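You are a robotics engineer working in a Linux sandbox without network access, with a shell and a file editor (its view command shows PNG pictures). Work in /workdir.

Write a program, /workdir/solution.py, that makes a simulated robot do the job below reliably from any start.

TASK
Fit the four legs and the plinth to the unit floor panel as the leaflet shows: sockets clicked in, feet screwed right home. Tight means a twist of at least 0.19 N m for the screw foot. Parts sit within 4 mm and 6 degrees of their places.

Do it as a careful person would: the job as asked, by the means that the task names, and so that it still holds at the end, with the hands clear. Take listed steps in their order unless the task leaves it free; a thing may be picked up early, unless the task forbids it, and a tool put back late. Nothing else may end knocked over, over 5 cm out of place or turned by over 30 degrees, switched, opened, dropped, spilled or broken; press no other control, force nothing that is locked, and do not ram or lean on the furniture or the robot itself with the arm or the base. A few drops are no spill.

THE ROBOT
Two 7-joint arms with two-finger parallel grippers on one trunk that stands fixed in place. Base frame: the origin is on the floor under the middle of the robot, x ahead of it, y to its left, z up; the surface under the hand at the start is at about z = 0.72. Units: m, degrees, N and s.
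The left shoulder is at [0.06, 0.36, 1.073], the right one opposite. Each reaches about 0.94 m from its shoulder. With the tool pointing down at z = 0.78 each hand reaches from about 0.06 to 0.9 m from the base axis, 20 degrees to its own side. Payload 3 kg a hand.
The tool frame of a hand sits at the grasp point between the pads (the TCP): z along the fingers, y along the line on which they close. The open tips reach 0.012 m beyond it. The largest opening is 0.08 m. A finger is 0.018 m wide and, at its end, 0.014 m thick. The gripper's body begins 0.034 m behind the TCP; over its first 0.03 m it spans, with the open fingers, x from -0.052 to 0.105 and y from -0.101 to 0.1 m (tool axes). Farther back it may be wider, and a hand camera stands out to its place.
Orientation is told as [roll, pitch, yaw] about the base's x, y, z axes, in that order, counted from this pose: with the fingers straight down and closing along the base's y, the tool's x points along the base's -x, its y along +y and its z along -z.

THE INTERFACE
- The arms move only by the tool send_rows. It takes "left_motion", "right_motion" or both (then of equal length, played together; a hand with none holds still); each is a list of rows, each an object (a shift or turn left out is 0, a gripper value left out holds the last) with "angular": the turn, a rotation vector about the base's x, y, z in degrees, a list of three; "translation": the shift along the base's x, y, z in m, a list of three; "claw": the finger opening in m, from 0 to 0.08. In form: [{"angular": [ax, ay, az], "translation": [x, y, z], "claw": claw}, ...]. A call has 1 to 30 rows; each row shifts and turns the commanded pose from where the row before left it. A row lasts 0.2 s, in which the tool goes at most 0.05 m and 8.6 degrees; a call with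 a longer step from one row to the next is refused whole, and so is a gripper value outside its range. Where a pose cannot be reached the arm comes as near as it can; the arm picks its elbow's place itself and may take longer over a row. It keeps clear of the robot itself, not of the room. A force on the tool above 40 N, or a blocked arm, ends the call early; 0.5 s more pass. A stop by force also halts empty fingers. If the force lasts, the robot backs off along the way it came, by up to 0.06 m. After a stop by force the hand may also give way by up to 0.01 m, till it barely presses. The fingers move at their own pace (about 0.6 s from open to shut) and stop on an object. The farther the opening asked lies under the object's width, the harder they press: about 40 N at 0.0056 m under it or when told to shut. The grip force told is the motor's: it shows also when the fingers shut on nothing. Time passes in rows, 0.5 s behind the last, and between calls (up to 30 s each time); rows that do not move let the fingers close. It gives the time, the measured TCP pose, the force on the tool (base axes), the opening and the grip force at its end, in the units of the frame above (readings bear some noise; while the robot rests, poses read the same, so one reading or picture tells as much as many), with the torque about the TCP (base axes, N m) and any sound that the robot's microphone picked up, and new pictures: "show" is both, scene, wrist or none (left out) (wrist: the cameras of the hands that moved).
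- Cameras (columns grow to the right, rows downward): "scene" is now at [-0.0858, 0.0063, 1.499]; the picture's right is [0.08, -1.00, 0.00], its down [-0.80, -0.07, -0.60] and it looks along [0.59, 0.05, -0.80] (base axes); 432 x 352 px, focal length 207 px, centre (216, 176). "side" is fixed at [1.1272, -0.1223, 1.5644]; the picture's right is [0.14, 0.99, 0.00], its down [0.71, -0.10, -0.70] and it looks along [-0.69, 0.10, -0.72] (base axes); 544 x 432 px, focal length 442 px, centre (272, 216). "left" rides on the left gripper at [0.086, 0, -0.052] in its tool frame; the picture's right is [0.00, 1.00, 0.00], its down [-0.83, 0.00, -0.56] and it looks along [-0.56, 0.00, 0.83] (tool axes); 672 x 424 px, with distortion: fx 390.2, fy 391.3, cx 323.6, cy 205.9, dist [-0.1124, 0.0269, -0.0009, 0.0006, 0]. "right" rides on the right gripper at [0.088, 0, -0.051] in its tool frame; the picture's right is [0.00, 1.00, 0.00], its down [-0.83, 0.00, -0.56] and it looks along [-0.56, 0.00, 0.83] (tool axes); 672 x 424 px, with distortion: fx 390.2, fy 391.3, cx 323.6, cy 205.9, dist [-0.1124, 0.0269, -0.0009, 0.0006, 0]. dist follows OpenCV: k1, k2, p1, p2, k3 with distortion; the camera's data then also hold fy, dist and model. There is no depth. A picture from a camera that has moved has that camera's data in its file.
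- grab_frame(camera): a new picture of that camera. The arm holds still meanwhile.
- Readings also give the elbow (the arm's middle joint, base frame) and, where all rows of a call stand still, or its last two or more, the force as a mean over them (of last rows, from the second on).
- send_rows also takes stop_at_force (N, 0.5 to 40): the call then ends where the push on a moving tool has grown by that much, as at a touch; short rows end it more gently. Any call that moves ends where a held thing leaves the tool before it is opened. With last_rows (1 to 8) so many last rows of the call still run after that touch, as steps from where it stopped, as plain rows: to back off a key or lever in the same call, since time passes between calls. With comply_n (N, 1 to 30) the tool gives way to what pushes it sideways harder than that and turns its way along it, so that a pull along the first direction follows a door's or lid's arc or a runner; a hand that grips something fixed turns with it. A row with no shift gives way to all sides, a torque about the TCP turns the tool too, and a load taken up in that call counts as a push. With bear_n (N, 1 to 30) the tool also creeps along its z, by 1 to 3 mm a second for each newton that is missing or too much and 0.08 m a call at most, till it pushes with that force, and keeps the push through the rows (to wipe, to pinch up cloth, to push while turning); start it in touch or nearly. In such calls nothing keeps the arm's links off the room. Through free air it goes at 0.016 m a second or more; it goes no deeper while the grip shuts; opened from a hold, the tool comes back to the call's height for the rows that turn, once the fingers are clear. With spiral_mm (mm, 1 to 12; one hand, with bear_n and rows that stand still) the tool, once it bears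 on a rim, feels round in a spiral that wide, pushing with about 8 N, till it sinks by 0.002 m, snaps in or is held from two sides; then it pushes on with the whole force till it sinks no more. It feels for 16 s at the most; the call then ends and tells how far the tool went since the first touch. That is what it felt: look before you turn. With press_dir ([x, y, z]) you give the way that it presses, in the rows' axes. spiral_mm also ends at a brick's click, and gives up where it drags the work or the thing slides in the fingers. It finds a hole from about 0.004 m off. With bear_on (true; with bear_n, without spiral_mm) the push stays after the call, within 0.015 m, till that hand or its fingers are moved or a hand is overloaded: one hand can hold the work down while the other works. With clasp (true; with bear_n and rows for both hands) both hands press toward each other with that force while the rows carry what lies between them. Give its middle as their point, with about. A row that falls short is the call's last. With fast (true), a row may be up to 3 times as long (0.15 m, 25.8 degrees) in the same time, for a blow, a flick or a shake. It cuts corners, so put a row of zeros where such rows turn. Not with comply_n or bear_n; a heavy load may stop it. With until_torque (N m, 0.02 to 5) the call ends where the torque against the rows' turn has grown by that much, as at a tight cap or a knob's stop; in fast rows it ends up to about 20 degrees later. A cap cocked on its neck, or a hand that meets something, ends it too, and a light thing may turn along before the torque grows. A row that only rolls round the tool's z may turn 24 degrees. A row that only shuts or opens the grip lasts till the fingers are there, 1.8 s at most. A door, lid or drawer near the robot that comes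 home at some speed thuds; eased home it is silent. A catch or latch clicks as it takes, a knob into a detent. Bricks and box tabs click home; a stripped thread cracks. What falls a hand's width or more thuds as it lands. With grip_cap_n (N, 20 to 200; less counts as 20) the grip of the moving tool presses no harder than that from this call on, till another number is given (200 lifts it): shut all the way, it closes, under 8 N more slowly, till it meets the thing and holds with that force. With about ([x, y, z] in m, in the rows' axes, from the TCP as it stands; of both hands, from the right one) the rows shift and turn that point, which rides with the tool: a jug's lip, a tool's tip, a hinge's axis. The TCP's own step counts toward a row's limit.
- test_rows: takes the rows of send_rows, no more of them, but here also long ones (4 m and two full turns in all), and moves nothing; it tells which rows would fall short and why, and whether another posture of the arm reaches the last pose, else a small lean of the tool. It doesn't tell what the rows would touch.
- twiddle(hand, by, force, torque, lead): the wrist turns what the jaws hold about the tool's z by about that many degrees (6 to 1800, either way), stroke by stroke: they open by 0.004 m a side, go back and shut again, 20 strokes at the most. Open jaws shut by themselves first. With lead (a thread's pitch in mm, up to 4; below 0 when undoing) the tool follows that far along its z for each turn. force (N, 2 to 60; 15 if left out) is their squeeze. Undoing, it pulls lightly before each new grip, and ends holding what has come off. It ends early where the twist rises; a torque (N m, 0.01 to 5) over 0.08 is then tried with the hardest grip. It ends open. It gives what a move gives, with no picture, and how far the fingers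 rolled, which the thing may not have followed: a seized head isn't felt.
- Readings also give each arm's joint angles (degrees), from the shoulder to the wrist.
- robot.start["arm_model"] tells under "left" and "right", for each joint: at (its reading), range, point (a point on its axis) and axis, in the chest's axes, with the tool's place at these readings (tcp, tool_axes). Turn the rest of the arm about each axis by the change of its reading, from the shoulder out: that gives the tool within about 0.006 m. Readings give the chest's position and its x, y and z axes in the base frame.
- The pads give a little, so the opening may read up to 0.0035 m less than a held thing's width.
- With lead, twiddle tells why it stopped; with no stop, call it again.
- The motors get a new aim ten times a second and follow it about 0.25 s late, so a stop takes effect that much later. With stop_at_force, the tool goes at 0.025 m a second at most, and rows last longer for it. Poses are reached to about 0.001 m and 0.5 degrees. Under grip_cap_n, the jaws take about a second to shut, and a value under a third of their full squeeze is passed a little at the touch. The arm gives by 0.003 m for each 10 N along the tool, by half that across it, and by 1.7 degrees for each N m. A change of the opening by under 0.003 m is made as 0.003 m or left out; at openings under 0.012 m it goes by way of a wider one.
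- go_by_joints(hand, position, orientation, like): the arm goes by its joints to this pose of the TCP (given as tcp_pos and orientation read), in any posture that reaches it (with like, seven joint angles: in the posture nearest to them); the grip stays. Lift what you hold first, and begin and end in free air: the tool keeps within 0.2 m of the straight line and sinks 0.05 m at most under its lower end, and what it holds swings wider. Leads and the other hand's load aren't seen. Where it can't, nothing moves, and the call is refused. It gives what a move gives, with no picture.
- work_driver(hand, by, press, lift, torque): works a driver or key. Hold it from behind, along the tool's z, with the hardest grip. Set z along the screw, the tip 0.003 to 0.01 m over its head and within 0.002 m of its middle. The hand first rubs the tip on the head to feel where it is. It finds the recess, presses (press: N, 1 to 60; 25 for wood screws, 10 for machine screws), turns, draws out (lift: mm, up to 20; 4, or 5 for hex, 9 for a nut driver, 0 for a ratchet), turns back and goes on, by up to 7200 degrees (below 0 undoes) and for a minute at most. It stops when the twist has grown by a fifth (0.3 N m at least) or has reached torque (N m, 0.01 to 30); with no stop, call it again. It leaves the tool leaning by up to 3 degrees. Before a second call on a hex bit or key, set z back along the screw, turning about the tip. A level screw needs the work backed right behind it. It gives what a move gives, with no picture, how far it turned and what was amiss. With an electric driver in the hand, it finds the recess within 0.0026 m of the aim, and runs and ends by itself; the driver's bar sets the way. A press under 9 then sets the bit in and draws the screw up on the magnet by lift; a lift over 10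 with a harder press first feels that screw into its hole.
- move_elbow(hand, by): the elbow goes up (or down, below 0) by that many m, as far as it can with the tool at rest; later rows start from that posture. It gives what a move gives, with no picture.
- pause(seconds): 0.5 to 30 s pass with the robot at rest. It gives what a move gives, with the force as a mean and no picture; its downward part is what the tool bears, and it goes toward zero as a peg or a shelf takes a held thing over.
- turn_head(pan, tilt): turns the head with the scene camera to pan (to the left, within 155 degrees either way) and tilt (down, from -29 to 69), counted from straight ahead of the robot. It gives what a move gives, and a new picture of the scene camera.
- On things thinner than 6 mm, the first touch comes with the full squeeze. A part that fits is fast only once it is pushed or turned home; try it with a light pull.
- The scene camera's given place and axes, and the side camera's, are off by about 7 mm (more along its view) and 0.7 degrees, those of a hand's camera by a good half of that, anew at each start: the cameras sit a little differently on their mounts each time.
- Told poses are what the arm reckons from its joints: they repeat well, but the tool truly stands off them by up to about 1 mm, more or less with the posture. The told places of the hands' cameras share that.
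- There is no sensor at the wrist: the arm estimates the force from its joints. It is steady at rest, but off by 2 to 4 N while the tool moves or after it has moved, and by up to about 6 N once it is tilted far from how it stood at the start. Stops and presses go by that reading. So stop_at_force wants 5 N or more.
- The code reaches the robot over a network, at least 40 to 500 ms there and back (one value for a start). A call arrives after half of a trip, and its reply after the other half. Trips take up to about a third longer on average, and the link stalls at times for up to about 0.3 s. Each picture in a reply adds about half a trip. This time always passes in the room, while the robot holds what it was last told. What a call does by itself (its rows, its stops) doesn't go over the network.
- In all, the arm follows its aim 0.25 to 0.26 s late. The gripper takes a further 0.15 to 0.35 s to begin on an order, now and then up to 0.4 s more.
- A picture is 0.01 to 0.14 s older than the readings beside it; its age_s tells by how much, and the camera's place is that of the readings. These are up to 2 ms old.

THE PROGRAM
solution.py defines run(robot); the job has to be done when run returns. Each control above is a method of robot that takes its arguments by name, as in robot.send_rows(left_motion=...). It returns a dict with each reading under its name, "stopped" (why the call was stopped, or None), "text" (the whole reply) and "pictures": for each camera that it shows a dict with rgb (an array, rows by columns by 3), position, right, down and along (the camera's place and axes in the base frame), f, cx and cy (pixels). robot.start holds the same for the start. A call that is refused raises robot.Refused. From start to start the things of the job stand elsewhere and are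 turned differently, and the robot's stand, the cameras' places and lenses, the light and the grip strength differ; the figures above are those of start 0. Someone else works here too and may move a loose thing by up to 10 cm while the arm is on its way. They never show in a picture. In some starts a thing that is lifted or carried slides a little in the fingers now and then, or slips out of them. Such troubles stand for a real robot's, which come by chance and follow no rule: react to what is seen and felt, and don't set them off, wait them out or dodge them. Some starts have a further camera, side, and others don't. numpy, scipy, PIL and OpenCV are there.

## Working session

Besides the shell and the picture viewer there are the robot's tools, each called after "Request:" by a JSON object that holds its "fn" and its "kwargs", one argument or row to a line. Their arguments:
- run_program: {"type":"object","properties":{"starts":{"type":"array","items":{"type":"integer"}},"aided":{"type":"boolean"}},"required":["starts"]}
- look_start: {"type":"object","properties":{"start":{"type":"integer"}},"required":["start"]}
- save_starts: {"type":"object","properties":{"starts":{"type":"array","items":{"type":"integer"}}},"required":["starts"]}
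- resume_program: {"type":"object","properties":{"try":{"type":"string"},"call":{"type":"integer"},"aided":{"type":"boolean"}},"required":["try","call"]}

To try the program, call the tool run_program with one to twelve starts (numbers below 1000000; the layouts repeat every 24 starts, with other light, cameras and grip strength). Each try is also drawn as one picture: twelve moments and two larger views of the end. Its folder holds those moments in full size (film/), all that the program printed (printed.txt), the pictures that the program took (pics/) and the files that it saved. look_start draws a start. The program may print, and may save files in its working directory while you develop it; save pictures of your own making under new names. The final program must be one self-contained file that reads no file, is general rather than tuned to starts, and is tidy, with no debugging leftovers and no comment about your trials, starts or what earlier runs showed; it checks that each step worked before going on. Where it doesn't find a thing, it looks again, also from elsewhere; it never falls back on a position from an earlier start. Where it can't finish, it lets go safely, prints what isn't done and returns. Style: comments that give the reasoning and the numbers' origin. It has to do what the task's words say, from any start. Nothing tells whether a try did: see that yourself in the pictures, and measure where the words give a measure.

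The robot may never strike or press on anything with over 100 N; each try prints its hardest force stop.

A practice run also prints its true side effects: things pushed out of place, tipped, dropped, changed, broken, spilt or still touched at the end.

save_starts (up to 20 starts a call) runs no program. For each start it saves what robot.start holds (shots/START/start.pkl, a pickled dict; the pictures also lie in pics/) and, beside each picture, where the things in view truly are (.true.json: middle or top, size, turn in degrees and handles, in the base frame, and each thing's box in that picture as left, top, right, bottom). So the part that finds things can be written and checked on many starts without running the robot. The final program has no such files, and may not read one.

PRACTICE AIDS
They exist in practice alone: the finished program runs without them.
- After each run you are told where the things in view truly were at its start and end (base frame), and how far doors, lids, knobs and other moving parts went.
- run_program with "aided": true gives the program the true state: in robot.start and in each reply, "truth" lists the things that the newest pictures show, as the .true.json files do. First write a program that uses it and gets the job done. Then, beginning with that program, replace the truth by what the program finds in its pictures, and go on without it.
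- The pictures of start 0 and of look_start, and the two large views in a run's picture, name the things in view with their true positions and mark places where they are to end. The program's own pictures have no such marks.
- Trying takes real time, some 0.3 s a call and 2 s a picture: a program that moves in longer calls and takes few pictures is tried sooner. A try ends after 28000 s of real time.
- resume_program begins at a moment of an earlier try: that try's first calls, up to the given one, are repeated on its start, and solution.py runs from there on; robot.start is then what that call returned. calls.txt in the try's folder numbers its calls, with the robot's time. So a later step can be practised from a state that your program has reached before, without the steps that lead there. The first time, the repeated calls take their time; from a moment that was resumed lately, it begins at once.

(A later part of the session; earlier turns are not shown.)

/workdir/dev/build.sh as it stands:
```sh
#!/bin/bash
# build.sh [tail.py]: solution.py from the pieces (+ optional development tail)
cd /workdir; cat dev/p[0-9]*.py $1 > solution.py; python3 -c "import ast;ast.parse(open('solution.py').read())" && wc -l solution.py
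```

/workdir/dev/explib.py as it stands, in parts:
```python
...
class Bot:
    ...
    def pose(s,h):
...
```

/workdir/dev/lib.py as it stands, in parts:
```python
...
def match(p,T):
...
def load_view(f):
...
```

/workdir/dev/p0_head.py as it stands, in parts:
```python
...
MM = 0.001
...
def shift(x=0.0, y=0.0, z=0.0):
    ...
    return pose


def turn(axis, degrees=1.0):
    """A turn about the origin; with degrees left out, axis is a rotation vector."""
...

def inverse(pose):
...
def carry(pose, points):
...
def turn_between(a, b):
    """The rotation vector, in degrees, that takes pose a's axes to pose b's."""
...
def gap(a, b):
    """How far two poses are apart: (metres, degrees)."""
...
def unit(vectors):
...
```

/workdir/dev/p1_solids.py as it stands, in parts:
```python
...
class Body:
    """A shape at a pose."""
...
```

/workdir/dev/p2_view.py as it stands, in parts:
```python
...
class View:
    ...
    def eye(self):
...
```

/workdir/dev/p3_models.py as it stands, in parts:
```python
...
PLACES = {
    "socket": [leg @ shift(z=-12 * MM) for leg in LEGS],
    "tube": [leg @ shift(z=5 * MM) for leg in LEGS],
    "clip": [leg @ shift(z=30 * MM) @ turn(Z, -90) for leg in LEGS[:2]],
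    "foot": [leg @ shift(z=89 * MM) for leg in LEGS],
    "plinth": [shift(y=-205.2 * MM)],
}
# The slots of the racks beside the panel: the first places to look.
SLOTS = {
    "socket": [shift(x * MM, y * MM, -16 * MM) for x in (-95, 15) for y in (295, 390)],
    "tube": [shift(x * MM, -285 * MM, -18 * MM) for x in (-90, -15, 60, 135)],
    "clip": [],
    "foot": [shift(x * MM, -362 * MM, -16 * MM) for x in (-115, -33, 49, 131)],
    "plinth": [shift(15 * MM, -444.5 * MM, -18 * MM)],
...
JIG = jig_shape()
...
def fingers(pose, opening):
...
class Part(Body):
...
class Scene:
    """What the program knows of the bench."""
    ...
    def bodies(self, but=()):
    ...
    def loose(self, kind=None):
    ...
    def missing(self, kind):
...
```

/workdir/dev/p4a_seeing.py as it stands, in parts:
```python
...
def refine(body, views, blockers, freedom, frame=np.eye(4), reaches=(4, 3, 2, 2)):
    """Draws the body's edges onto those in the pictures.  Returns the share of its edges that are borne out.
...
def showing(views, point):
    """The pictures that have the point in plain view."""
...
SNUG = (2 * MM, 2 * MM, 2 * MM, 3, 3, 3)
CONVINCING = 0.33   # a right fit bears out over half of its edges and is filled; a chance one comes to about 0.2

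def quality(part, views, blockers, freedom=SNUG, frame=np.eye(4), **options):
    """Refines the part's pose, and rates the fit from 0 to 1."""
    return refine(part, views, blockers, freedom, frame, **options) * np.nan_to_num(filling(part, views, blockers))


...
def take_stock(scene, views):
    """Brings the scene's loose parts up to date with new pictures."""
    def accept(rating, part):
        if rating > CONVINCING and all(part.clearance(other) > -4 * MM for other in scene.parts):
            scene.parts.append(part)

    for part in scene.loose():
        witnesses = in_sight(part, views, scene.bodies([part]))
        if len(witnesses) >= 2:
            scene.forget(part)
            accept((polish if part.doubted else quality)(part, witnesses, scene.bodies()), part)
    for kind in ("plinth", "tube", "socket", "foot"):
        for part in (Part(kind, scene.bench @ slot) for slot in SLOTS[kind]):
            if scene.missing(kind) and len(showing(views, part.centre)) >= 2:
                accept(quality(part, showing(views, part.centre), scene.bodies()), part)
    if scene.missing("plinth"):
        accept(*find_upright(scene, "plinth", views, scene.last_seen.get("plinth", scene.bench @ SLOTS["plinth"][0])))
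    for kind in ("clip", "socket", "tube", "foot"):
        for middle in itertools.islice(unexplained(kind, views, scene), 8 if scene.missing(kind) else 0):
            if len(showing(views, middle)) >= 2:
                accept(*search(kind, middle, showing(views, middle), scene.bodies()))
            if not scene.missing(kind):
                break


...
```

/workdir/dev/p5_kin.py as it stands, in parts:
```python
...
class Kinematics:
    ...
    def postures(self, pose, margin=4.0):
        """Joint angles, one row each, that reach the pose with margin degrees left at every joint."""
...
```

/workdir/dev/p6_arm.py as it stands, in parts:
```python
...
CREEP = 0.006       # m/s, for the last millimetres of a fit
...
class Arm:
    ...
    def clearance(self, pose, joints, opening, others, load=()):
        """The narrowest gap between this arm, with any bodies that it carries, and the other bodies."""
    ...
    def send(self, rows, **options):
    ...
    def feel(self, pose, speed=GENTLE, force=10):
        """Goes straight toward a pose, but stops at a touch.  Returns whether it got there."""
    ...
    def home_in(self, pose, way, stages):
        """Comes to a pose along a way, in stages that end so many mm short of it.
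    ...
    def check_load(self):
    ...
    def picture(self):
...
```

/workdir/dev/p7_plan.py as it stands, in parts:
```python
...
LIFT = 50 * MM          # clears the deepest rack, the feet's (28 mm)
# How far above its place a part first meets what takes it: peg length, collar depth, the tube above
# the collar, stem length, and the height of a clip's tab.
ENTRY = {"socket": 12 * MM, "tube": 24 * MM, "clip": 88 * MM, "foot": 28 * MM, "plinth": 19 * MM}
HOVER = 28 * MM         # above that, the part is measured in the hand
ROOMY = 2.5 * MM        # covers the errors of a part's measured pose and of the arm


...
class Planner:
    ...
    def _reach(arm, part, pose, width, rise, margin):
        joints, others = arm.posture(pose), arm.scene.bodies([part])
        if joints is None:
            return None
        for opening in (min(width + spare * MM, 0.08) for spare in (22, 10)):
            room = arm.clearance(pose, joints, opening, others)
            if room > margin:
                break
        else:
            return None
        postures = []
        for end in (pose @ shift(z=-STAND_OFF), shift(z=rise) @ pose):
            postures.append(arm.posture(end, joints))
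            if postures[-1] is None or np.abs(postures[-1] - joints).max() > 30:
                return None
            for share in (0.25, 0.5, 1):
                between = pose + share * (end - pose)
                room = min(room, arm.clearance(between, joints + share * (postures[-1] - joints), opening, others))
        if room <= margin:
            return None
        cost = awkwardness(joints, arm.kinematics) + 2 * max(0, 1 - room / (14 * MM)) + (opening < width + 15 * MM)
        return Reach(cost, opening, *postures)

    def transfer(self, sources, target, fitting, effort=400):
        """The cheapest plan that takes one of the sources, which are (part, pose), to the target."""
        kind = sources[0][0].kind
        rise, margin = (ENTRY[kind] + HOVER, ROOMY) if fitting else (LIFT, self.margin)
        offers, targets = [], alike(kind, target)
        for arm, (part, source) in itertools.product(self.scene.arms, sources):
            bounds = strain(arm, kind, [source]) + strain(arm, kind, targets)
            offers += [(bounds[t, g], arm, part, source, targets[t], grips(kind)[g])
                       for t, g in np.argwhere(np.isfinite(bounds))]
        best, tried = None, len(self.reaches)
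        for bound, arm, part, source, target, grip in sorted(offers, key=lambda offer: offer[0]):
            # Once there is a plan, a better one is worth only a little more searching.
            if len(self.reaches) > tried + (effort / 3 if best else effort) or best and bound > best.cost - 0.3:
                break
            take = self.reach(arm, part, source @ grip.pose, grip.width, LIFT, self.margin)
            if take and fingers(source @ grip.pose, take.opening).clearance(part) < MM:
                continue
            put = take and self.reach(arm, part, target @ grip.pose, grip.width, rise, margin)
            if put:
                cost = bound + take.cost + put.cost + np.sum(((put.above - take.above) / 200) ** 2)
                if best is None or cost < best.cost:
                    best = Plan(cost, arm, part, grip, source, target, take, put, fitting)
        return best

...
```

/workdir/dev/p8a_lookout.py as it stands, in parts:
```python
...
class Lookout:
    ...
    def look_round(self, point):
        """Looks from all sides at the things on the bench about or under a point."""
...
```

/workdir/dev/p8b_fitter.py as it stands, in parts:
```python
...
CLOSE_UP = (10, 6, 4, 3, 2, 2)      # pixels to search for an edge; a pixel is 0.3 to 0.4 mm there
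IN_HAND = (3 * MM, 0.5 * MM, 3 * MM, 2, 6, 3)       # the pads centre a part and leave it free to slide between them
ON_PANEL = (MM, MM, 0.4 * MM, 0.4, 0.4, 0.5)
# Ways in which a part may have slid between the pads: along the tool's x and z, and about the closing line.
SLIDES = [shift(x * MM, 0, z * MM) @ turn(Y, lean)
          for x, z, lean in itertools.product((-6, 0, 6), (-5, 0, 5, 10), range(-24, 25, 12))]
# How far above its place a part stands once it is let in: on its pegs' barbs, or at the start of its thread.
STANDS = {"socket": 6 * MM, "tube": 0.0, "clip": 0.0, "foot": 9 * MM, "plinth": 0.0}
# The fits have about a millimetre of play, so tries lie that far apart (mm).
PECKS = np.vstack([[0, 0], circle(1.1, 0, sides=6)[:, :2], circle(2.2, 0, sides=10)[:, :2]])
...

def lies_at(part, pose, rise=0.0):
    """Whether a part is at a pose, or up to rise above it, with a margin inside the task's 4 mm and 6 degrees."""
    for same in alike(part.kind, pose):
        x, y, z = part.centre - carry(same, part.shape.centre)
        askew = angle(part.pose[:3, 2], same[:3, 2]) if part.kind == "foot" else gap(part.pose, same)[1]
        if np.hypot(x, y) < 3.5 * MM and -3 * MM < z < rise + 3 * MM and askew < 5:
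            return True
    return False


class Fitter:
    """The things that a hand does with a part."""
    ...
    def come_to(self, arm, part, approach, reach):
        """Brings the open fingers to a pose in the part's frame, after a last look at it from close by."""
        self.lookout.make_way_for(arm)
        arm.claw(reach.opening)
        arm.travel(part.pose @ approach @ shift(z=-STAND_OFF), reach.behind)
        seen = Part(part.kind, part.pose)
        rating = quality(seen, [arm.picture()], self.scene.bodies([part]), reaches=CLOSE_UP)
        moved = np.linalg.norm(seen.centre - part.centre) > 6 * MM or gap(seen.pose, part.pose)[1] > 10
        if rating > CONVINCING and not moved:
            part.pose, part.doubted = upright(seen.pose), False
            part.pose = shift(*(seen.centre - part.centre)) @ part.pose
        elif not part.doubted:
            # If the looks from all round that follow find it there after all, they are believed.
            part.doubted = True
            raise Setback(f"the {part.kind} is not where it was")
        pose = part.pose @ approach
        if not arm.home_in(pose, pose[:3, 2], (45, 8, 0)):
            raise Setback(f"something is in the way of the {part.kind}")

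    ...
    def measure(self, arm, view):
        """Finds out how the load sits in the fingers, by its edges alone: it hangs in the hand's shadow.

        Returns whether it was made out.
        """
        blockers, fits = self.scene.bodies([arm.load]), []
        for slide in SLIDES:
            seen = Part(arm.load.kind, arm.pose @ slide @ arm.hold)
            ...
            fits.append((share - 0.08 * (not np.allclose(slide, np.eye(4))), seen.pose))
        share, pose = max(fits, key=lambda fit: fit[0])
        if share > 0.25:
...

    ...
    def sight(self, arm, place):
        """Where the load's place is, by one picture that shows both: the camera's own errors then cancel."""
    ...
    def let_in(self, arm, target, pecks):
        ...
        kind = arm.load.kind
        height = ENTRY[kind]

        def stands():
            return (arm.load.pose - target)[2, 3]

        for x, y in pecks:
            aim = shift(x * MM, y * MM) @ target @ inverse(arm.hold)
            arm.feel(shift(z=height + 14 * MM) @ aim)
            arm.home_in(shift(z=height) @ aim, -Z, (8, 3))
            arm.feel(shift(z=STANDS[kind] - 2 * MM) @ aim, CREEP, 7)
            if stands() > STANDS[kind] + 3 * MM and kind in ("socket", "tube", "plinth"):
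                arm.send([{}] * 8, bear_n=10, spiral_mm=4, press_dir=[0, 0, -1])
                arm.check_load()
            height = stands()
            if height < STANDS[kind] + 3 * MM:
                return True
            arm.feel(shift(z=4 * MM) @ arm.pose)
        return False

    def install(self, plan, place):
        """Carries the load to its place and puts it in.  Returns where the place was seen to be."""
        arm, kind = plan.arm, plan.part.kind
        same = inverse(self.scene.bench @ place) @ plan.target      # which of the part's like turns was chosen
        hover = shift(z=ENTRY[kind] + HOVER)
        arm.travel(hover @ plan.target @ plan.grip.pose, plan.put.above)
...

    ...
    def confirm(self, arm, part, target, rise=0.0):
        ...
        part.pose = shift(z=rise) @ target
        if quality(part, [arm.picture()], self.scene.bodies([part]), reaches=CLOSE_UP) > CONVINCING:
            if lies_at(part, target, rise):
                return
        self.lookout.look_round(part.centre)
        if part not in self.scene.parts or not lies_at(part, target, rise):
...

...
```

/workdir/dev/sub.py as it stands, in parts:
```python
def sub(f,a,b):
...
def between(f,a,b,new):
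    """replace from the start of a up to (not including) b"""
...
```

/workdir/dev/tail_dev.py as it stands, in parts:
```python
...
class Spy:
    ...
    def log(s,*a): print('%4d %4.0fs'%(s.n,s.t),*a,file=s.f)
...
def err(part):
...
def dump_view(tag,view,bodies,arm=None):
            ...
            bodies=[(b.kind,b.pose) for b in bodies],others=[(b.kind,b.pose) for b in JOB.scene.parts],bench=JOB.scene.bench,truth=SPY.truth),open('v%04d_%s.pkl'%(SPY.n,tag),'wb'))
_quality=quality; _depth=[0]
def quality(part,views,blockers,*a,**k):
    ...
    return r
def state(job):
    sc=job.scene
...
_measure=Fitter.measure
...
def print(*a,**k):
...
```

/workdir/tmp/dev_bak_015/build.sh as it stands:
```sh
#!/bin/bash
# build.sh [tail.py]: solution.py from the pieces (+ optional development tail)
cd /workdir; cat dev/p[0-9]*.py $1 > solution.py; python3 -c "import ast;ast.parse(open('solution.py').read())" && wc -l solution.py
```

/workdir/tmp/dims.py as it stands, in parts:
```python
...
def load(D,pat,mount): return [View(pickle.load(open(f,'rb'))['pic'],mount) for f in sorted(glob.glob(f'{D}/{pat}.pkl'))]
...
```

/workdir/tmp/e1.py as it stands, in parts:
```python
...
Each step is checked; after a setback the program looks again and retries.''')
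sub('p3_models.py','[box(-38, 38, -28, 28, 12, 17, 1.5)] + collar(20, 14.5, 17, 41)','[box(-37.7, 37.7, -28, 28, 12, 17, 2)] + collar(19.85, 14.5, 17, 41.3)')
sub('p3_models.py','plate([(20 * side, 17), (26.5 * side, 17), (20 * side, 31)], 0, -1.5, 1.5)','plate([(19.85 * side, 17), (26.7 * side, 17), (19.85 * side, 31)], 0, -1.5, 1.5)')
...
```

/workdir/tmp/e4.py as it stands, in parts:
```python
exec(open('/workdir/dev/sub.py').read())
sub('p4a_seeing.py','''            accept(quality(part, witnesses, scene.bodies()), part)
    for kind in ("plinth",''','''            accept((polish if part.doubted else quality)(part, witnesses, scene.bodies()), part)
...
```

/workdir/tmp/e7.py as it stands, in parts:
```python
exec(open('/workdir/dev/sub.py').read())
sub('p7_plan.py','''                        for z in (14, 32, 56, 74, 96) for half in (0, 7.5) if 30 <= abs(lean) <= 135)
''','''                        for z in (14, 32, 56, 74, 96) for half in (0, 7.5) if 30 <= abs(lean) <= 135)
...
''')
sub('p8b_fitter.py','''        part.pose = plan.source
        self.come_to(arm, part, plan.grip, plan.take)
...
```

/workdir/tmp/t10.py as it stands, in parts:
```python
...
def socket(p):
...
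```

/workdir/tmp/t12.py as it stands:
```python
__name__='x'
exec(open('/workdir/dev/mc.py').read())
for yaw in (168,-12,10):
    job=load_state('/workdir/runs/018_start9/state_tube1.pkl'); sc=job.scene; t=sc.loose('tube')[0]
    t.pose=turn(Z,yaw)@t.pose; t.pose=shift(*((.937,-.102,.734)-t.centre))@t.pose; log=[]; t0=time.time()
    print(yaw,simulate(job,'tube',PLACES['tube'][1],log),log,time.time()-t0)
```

```bash
cd /workdir; rm -rf tmp/dev_bak_019; cp -r dev tmp/dev_bak_019; python3 - <<'E'
exec(open('/workdir/dev/sub.py').read())
sub('p7_plan.py',"np.abs(postures[-1] - joints).max() > 30:","np.abs(postures[-1] - joints).max() > 45:")
sub('p7_plan.py','''HOVER = 28 * MM         # above that, the part is measured in the hand
''','''# From this high a part is measured in the hand: 28 mm above its entry; a tube 60 mm more, so that its
# black end shows against the white panel instead of the black socket.
HOVER = {kind: entry + (88 if kind == "tube" else 28) * MM for kind, entry in ENTRY.items()}
''')
sub('p7_plan.py','''ROOMY = 2.5 * MM        # covers the errors of a part's measured pose and of the arm
''','')
sub('p7_plan.py','''# How far above its place a part first''','''ROOMY = 2.5 * MM        # covers the errors of a part's measured pose and of the arm
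# How far above its place a part first''')
sub('p7_plan.py',"(ENTRY[kind] + HOVER, ROOMY)","(HOVER[kind], ROOMY)")
sub('p8b_fitter.py',"hover = shift(z=ENTRY[kind] + HOVER)","hover = shift(z=HOVER[kind])")
sub('p8b_fitter.py','''# Ways in which a part may have slid between the pads: along the tool's x and z, and about the closing line.
SLIDES = [shift(x * MM, 0, z * MM) @ turn(Y, lean)
          for x, z, lean in itertools.product((-6, 0, 6), (-5, 0, 5, 10), range(-24, 25, 12))]
# How far above its place a part stands once it is let in: on its pegs' barbs, or at the start of its thread.
STANDS = {"socket": 6 * MM, "tube": 0.0, "clip": 0.0, "foot": 9 * MM, "plinth": 0.0}
''','''# In the hand's shadow colours mislead, so close-ups go by edges alone.  A part bears out half of its edges
# or more, and chance about a quarter at the most.
IN_EVIDENCE = 0.37
''')
sub('p3_models.py','''# The slots of the racks''','''# How far above its place a part stands once it is let in: on its pegs' barbs, or at the start of its thread.
STANDS = {"socket": 6 * MM, "tube": 0.0, "clip": 0.0, "foot": 9 * MM, "plinth": 0.0}
# The slots of the racks''')
sub('p8b_fitter.py','''        rating = quality(seen, [arm.picture()], self.scene.bodies([part]), reaches=CLOSE_UP)
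''','''        there = close_up(seen, arm.picture(), self.scene.bodies([part]))
''')
sub('p8b_fitter.py',"if rating > CONVINCING and not moved:","if there and not moved:")
sub('p8b_fitter.py','''def lies_at(''','''def close_up(part, view, blockers):
    """Refines the part's pose by one picture from close by.  Returns whether it shows the part."""
    return refine(part, [view], blockers, SNUG, reaches=CLOSE_UP) > IN_EVIDENCE


def lies_at(''')
between('p8b_fitter.py','''        """Finds out how the load sits''','''        share, pose = max(fits''','''        """Finds out how the load sits in the fingers.  Returns whether it was made out.

        Between the pads it may have slid down, or turned about the closing line.
        """
        blockers, fits = self.scene.bodies([arm.load]), []
        down = unit(-arm.pose[2, :3] * (1, 0, 1))
        # The camera looks down on the plinth's edge, which shows no turn; held over its middle, it hangs straight.
        for slide, lean in itertools.product(range(-5, 26, 5), [0] if arm.load.kind == "plinth" else range(-24, 25, 8)):
            seen = Part(arm.load.kind, arm.pose @ shift(*(slide * MM * down)) @ turn(Y, lean) @ arm.hold)
            share = refine(seen, [view], blockers, IN_HAND, arm.pose, CLOSE_UP)
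            # Either has to be borne out clearly.
            fits.append((share - 0.05 * bool(slide) - 0.05 * bool(lean), seen.pose))
''')
between('p8b_fitter.py','''        height = ENTRY[kind]

''','''    def install(''','''        height = ENTRY[kind]
        # Halfway in, a part has found its way; and a slide in the fingers leaves its height uncertain by some mm.
        entered = STANDS[kind] + min(10 * MM, (ENTRY[kind] - STANDS[kind]) / 2)

        def stands():
            return (arm.load.pose - target)[2, 3]

        for x, y in pecks:
            aim = shift(x * MM, y * MM) @ target @ inverse(arm.hold)
            if not (arm.feel(shift(z=height + 14 * MM) @ aim) and arm.home_in(shift(z=height) @ aim, -Z, (8, 3))):
                if stands() > ENTRY[kind] + 12 * MM:
                    return False        # that is no rim
            arm.feel(shift(z=STANDS[kind] - 6 * MM) @ aim, CREEP, 7)
            if stands() > entered and kind in ("socket", "tube", "plinth"):
                arm.send([{}] * 8, bear_n=10, spiral_mm=4, press_dir=[0, 0, -1])
                arm.check_load()
            height = stands()
            if height < entered:
                return True
            arm.feel(shift(z=4 * MM) @ arm.pose)
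        return False

''')
between('p8b_fitter.py','''        if quality(part, [arm.picture()]''','''        self.lookout.look_round(part.centre)''','''        # From above, the plinth's ends are out of sight.
        if part.kind != "plinth" and close_up(part, arm.picture(), self.scene.bodies([part])):
            if lies_at(part, target, rise):
                return
''')
between('p4a_seeing.py','''    def accept(rating, part):''','''    for part in scene.loose():''','''    def accept(rating, part):
        # Parts do not overlap, but for a foot's stem in the bore that the tube's model lacks.
        others = [other for other in scene.parts if (part.kind, other.kind) != ("foot", "tube") or other.place is None]
        if rating > CONVINCING and all(part.clearance(other) > -4 * MM for other in others):
            scene.parts.append(part)

''')
between('p4a_seeing.py','''    for kind in ("plinth", "tube", "socket", "foot"):''','''    if scene.missing("plinth"):''','''    for kind in ("plinth", "tube", "socket", "foot", "clip"):
        # A part that went missing while it was being fitted may well have landed in its place.
        places = [shift(z=STANDS[kind]) @ place for place in PLACES[kind] if kind in scene.last_seen]
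        for part in (Part(kind, scene.bench @ spot) for spot in SLOTS[kind] + places):
            if scene.missing(kind) and len(showing(views, part.centre)) >= 2:
                accept(quality(part, showing(views, part.centre), scene.bodies()), part)
''')
sub('p4a_seeing.py',"def quality(part, views, blockers, freedom=SNUG, frame=np.eye(4), **options):","def quality(part, views, blockers, freedom=SNUG, frame=np.eye(4)):")
sub('p4a_seeing.py',"refine(part, views, blockers, freedom, frame, **options) *","refine(part, views, blockers, freedom, frame) *")
between('tail_dev.py','_quality=quality','def state(job)','''_close=close_up
def close_up(part,view,blockers):
    before=part.pose; r=_close(part,view,blockers); who=sys._getframe(1).f_code.co_name
    SPY.log('  ',who,part.kind,'q%.2f'%refine(Part(part.kind,before),[view],blockers,SNUG,reaches=CLOSE_UP),'moved',(part.centre-carry(before,part.shape.centre))*1000,turn_between(before,part.pose),err(part)); dump_view(who,view,[part,Part(part.kind,before)])
    return r
''')
E
cat dev/sub.py; timeout 200 python3 tmp/t12.py
cat > tmp/t15.py <<'E'
exec(open('/workdir/dev/lib.py').read())
class A: pass
n=0
for f in sorted(glob.glob('runs/01[89]*/v*_measure.pkl')):
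    if '019_start41' in f or '019_start24' in f: continue
    v=load_view(f); old,p=v.parts; a=A(); a.pose=v.tool; a.load=Part(p.kind,p.pose); a.hold=inverse(a.pose)@p.pose
    sc=Scene(); sc.parts=[o for o in v.others if not(o.kind==p.kind and np.linalg.norm(o.centre-old.centre)<.002)]; sc.fixtures=[Body(JIG,v.d['bench'])]
    ok=Fitter(sc,None).measure(a,v); d=gap(old.pose,a.load.pose); n+=1
    if not ok or d[0]>.0015 or d[1]>2:
        print(f[5:-12],p.kind,ok,'old',(old.centre-p.centre)@a.pose[:3,:3]*1000,turn_between(p.pose,old.pose)@a.pose[:3,:3],'new',(a.load.centre-p.centre)@a.pose[:3,:3]*1000,turn_between(p.pose,a.load.pose)@a.pose[:3,:3], match(a.load,v.d['truth']) if v.d['truth'] else '')
print(n)
E
python3 tmp/t15.py
```

```text
def sub(f,a,b):
    f='/workdir/dev/'+f; s=open(f).read(); assert s.count(a)==1,(f,a,s.count(a)); open(f,'w').write(s.replace(a,b))
def between(f,a,b,new):
    """replace from the start of a up to (not including) b"""
    f='/workdir/dev/'+f; s=open(f).read(); assert s.count(a)==1,(f,a,s.count(a)); i=s.index(a); j=s.index(b,i+1) if b else len(s); open(f,'w').write(s[:i]+new+s[j:])
168 None [] 22.18614363670349
-12 None ['vt'] 10.521578550338745
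10 noplan [] 15.857582092285156
018_start1/v0208 tube True old [ 5.46  0.26 17.03] [-1.18  1.61 -1.67] new [ 5.53  0.12 21.6 ] [-0.53  0.13 -0.96] (array([ 0.75, -0.71,  1.64]), 0)
018_start11/v0216 tube True old [-0.65  0.45 -0.88] [-0.21 -0.26 -0.4 ] new [ 0.74  0.45 -1.48] [-0.02 -0.31 -0.53] (array([-0.7 ,  1.59,  1.67]), 0)
018_start13/v0585 plinth True old [-6.    0.01  0.17] [0.12 0.4  0.1 ] new [-0.02  0.    0.33] [0.14 0.57 0.08] (array([ 1.  ,  0.59, -2.97]), 0)
018_start4/v0549 foot True old [0.14 0.26 0.77] [ 0.26 -0.23  0.34] new [ 1.36  0.27 -0.81] [ 0.07 -1.48 -0.06] (array([ 1.69, -1.35,  0.6 ]), 0)
019_start25/v0230 clip True old [-0.36  0.18  1.81] [0.33 1.44 0.71] new [-0.35  0.44  2.73] [0.16 3.46 0.1 ] 
019_start25/v0668 plinth True old [-9.51 -0.05 11.67] [-1.16 -7.76  1.39] new [ 0.05 -0.   19.7 ] [ 0.08  0.67 -0.14] 
019_start25/v0670 plinth True old [11.91  0.06  7.64] [ 1.26  8.36 -1.54] new [-2.11  0.07  8.09] [ 1.35  8.61 -1.62] 
019_start33/v0238 tube True old [-3.46  0.14  3.15] [-0.25 -0.08  0.32] new [-0.66  0.19  2.34] [ 0.6   1.63 -0.42] 
019_start39/v0553 plinth True old [0.01 0.03 0.45] [ 0.55 -0.16 -0.6 ] new [ 0.01  0.   -4.73] [-0.   -0.83  0.25] 
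019_start46/v0179 tube True old [1.1  1.31 0.34] [-0.17 -0.85 -0.28] new [-0.04  0.92 -0.88] [ 0.4  -2.18  3.55] 
380
```

```bash
cd /workdir; dev/build.sh dev/tail_dev.py; rm -f runs/01[5-7]*/v*.pkl
```

```text
2000 solution.py
```

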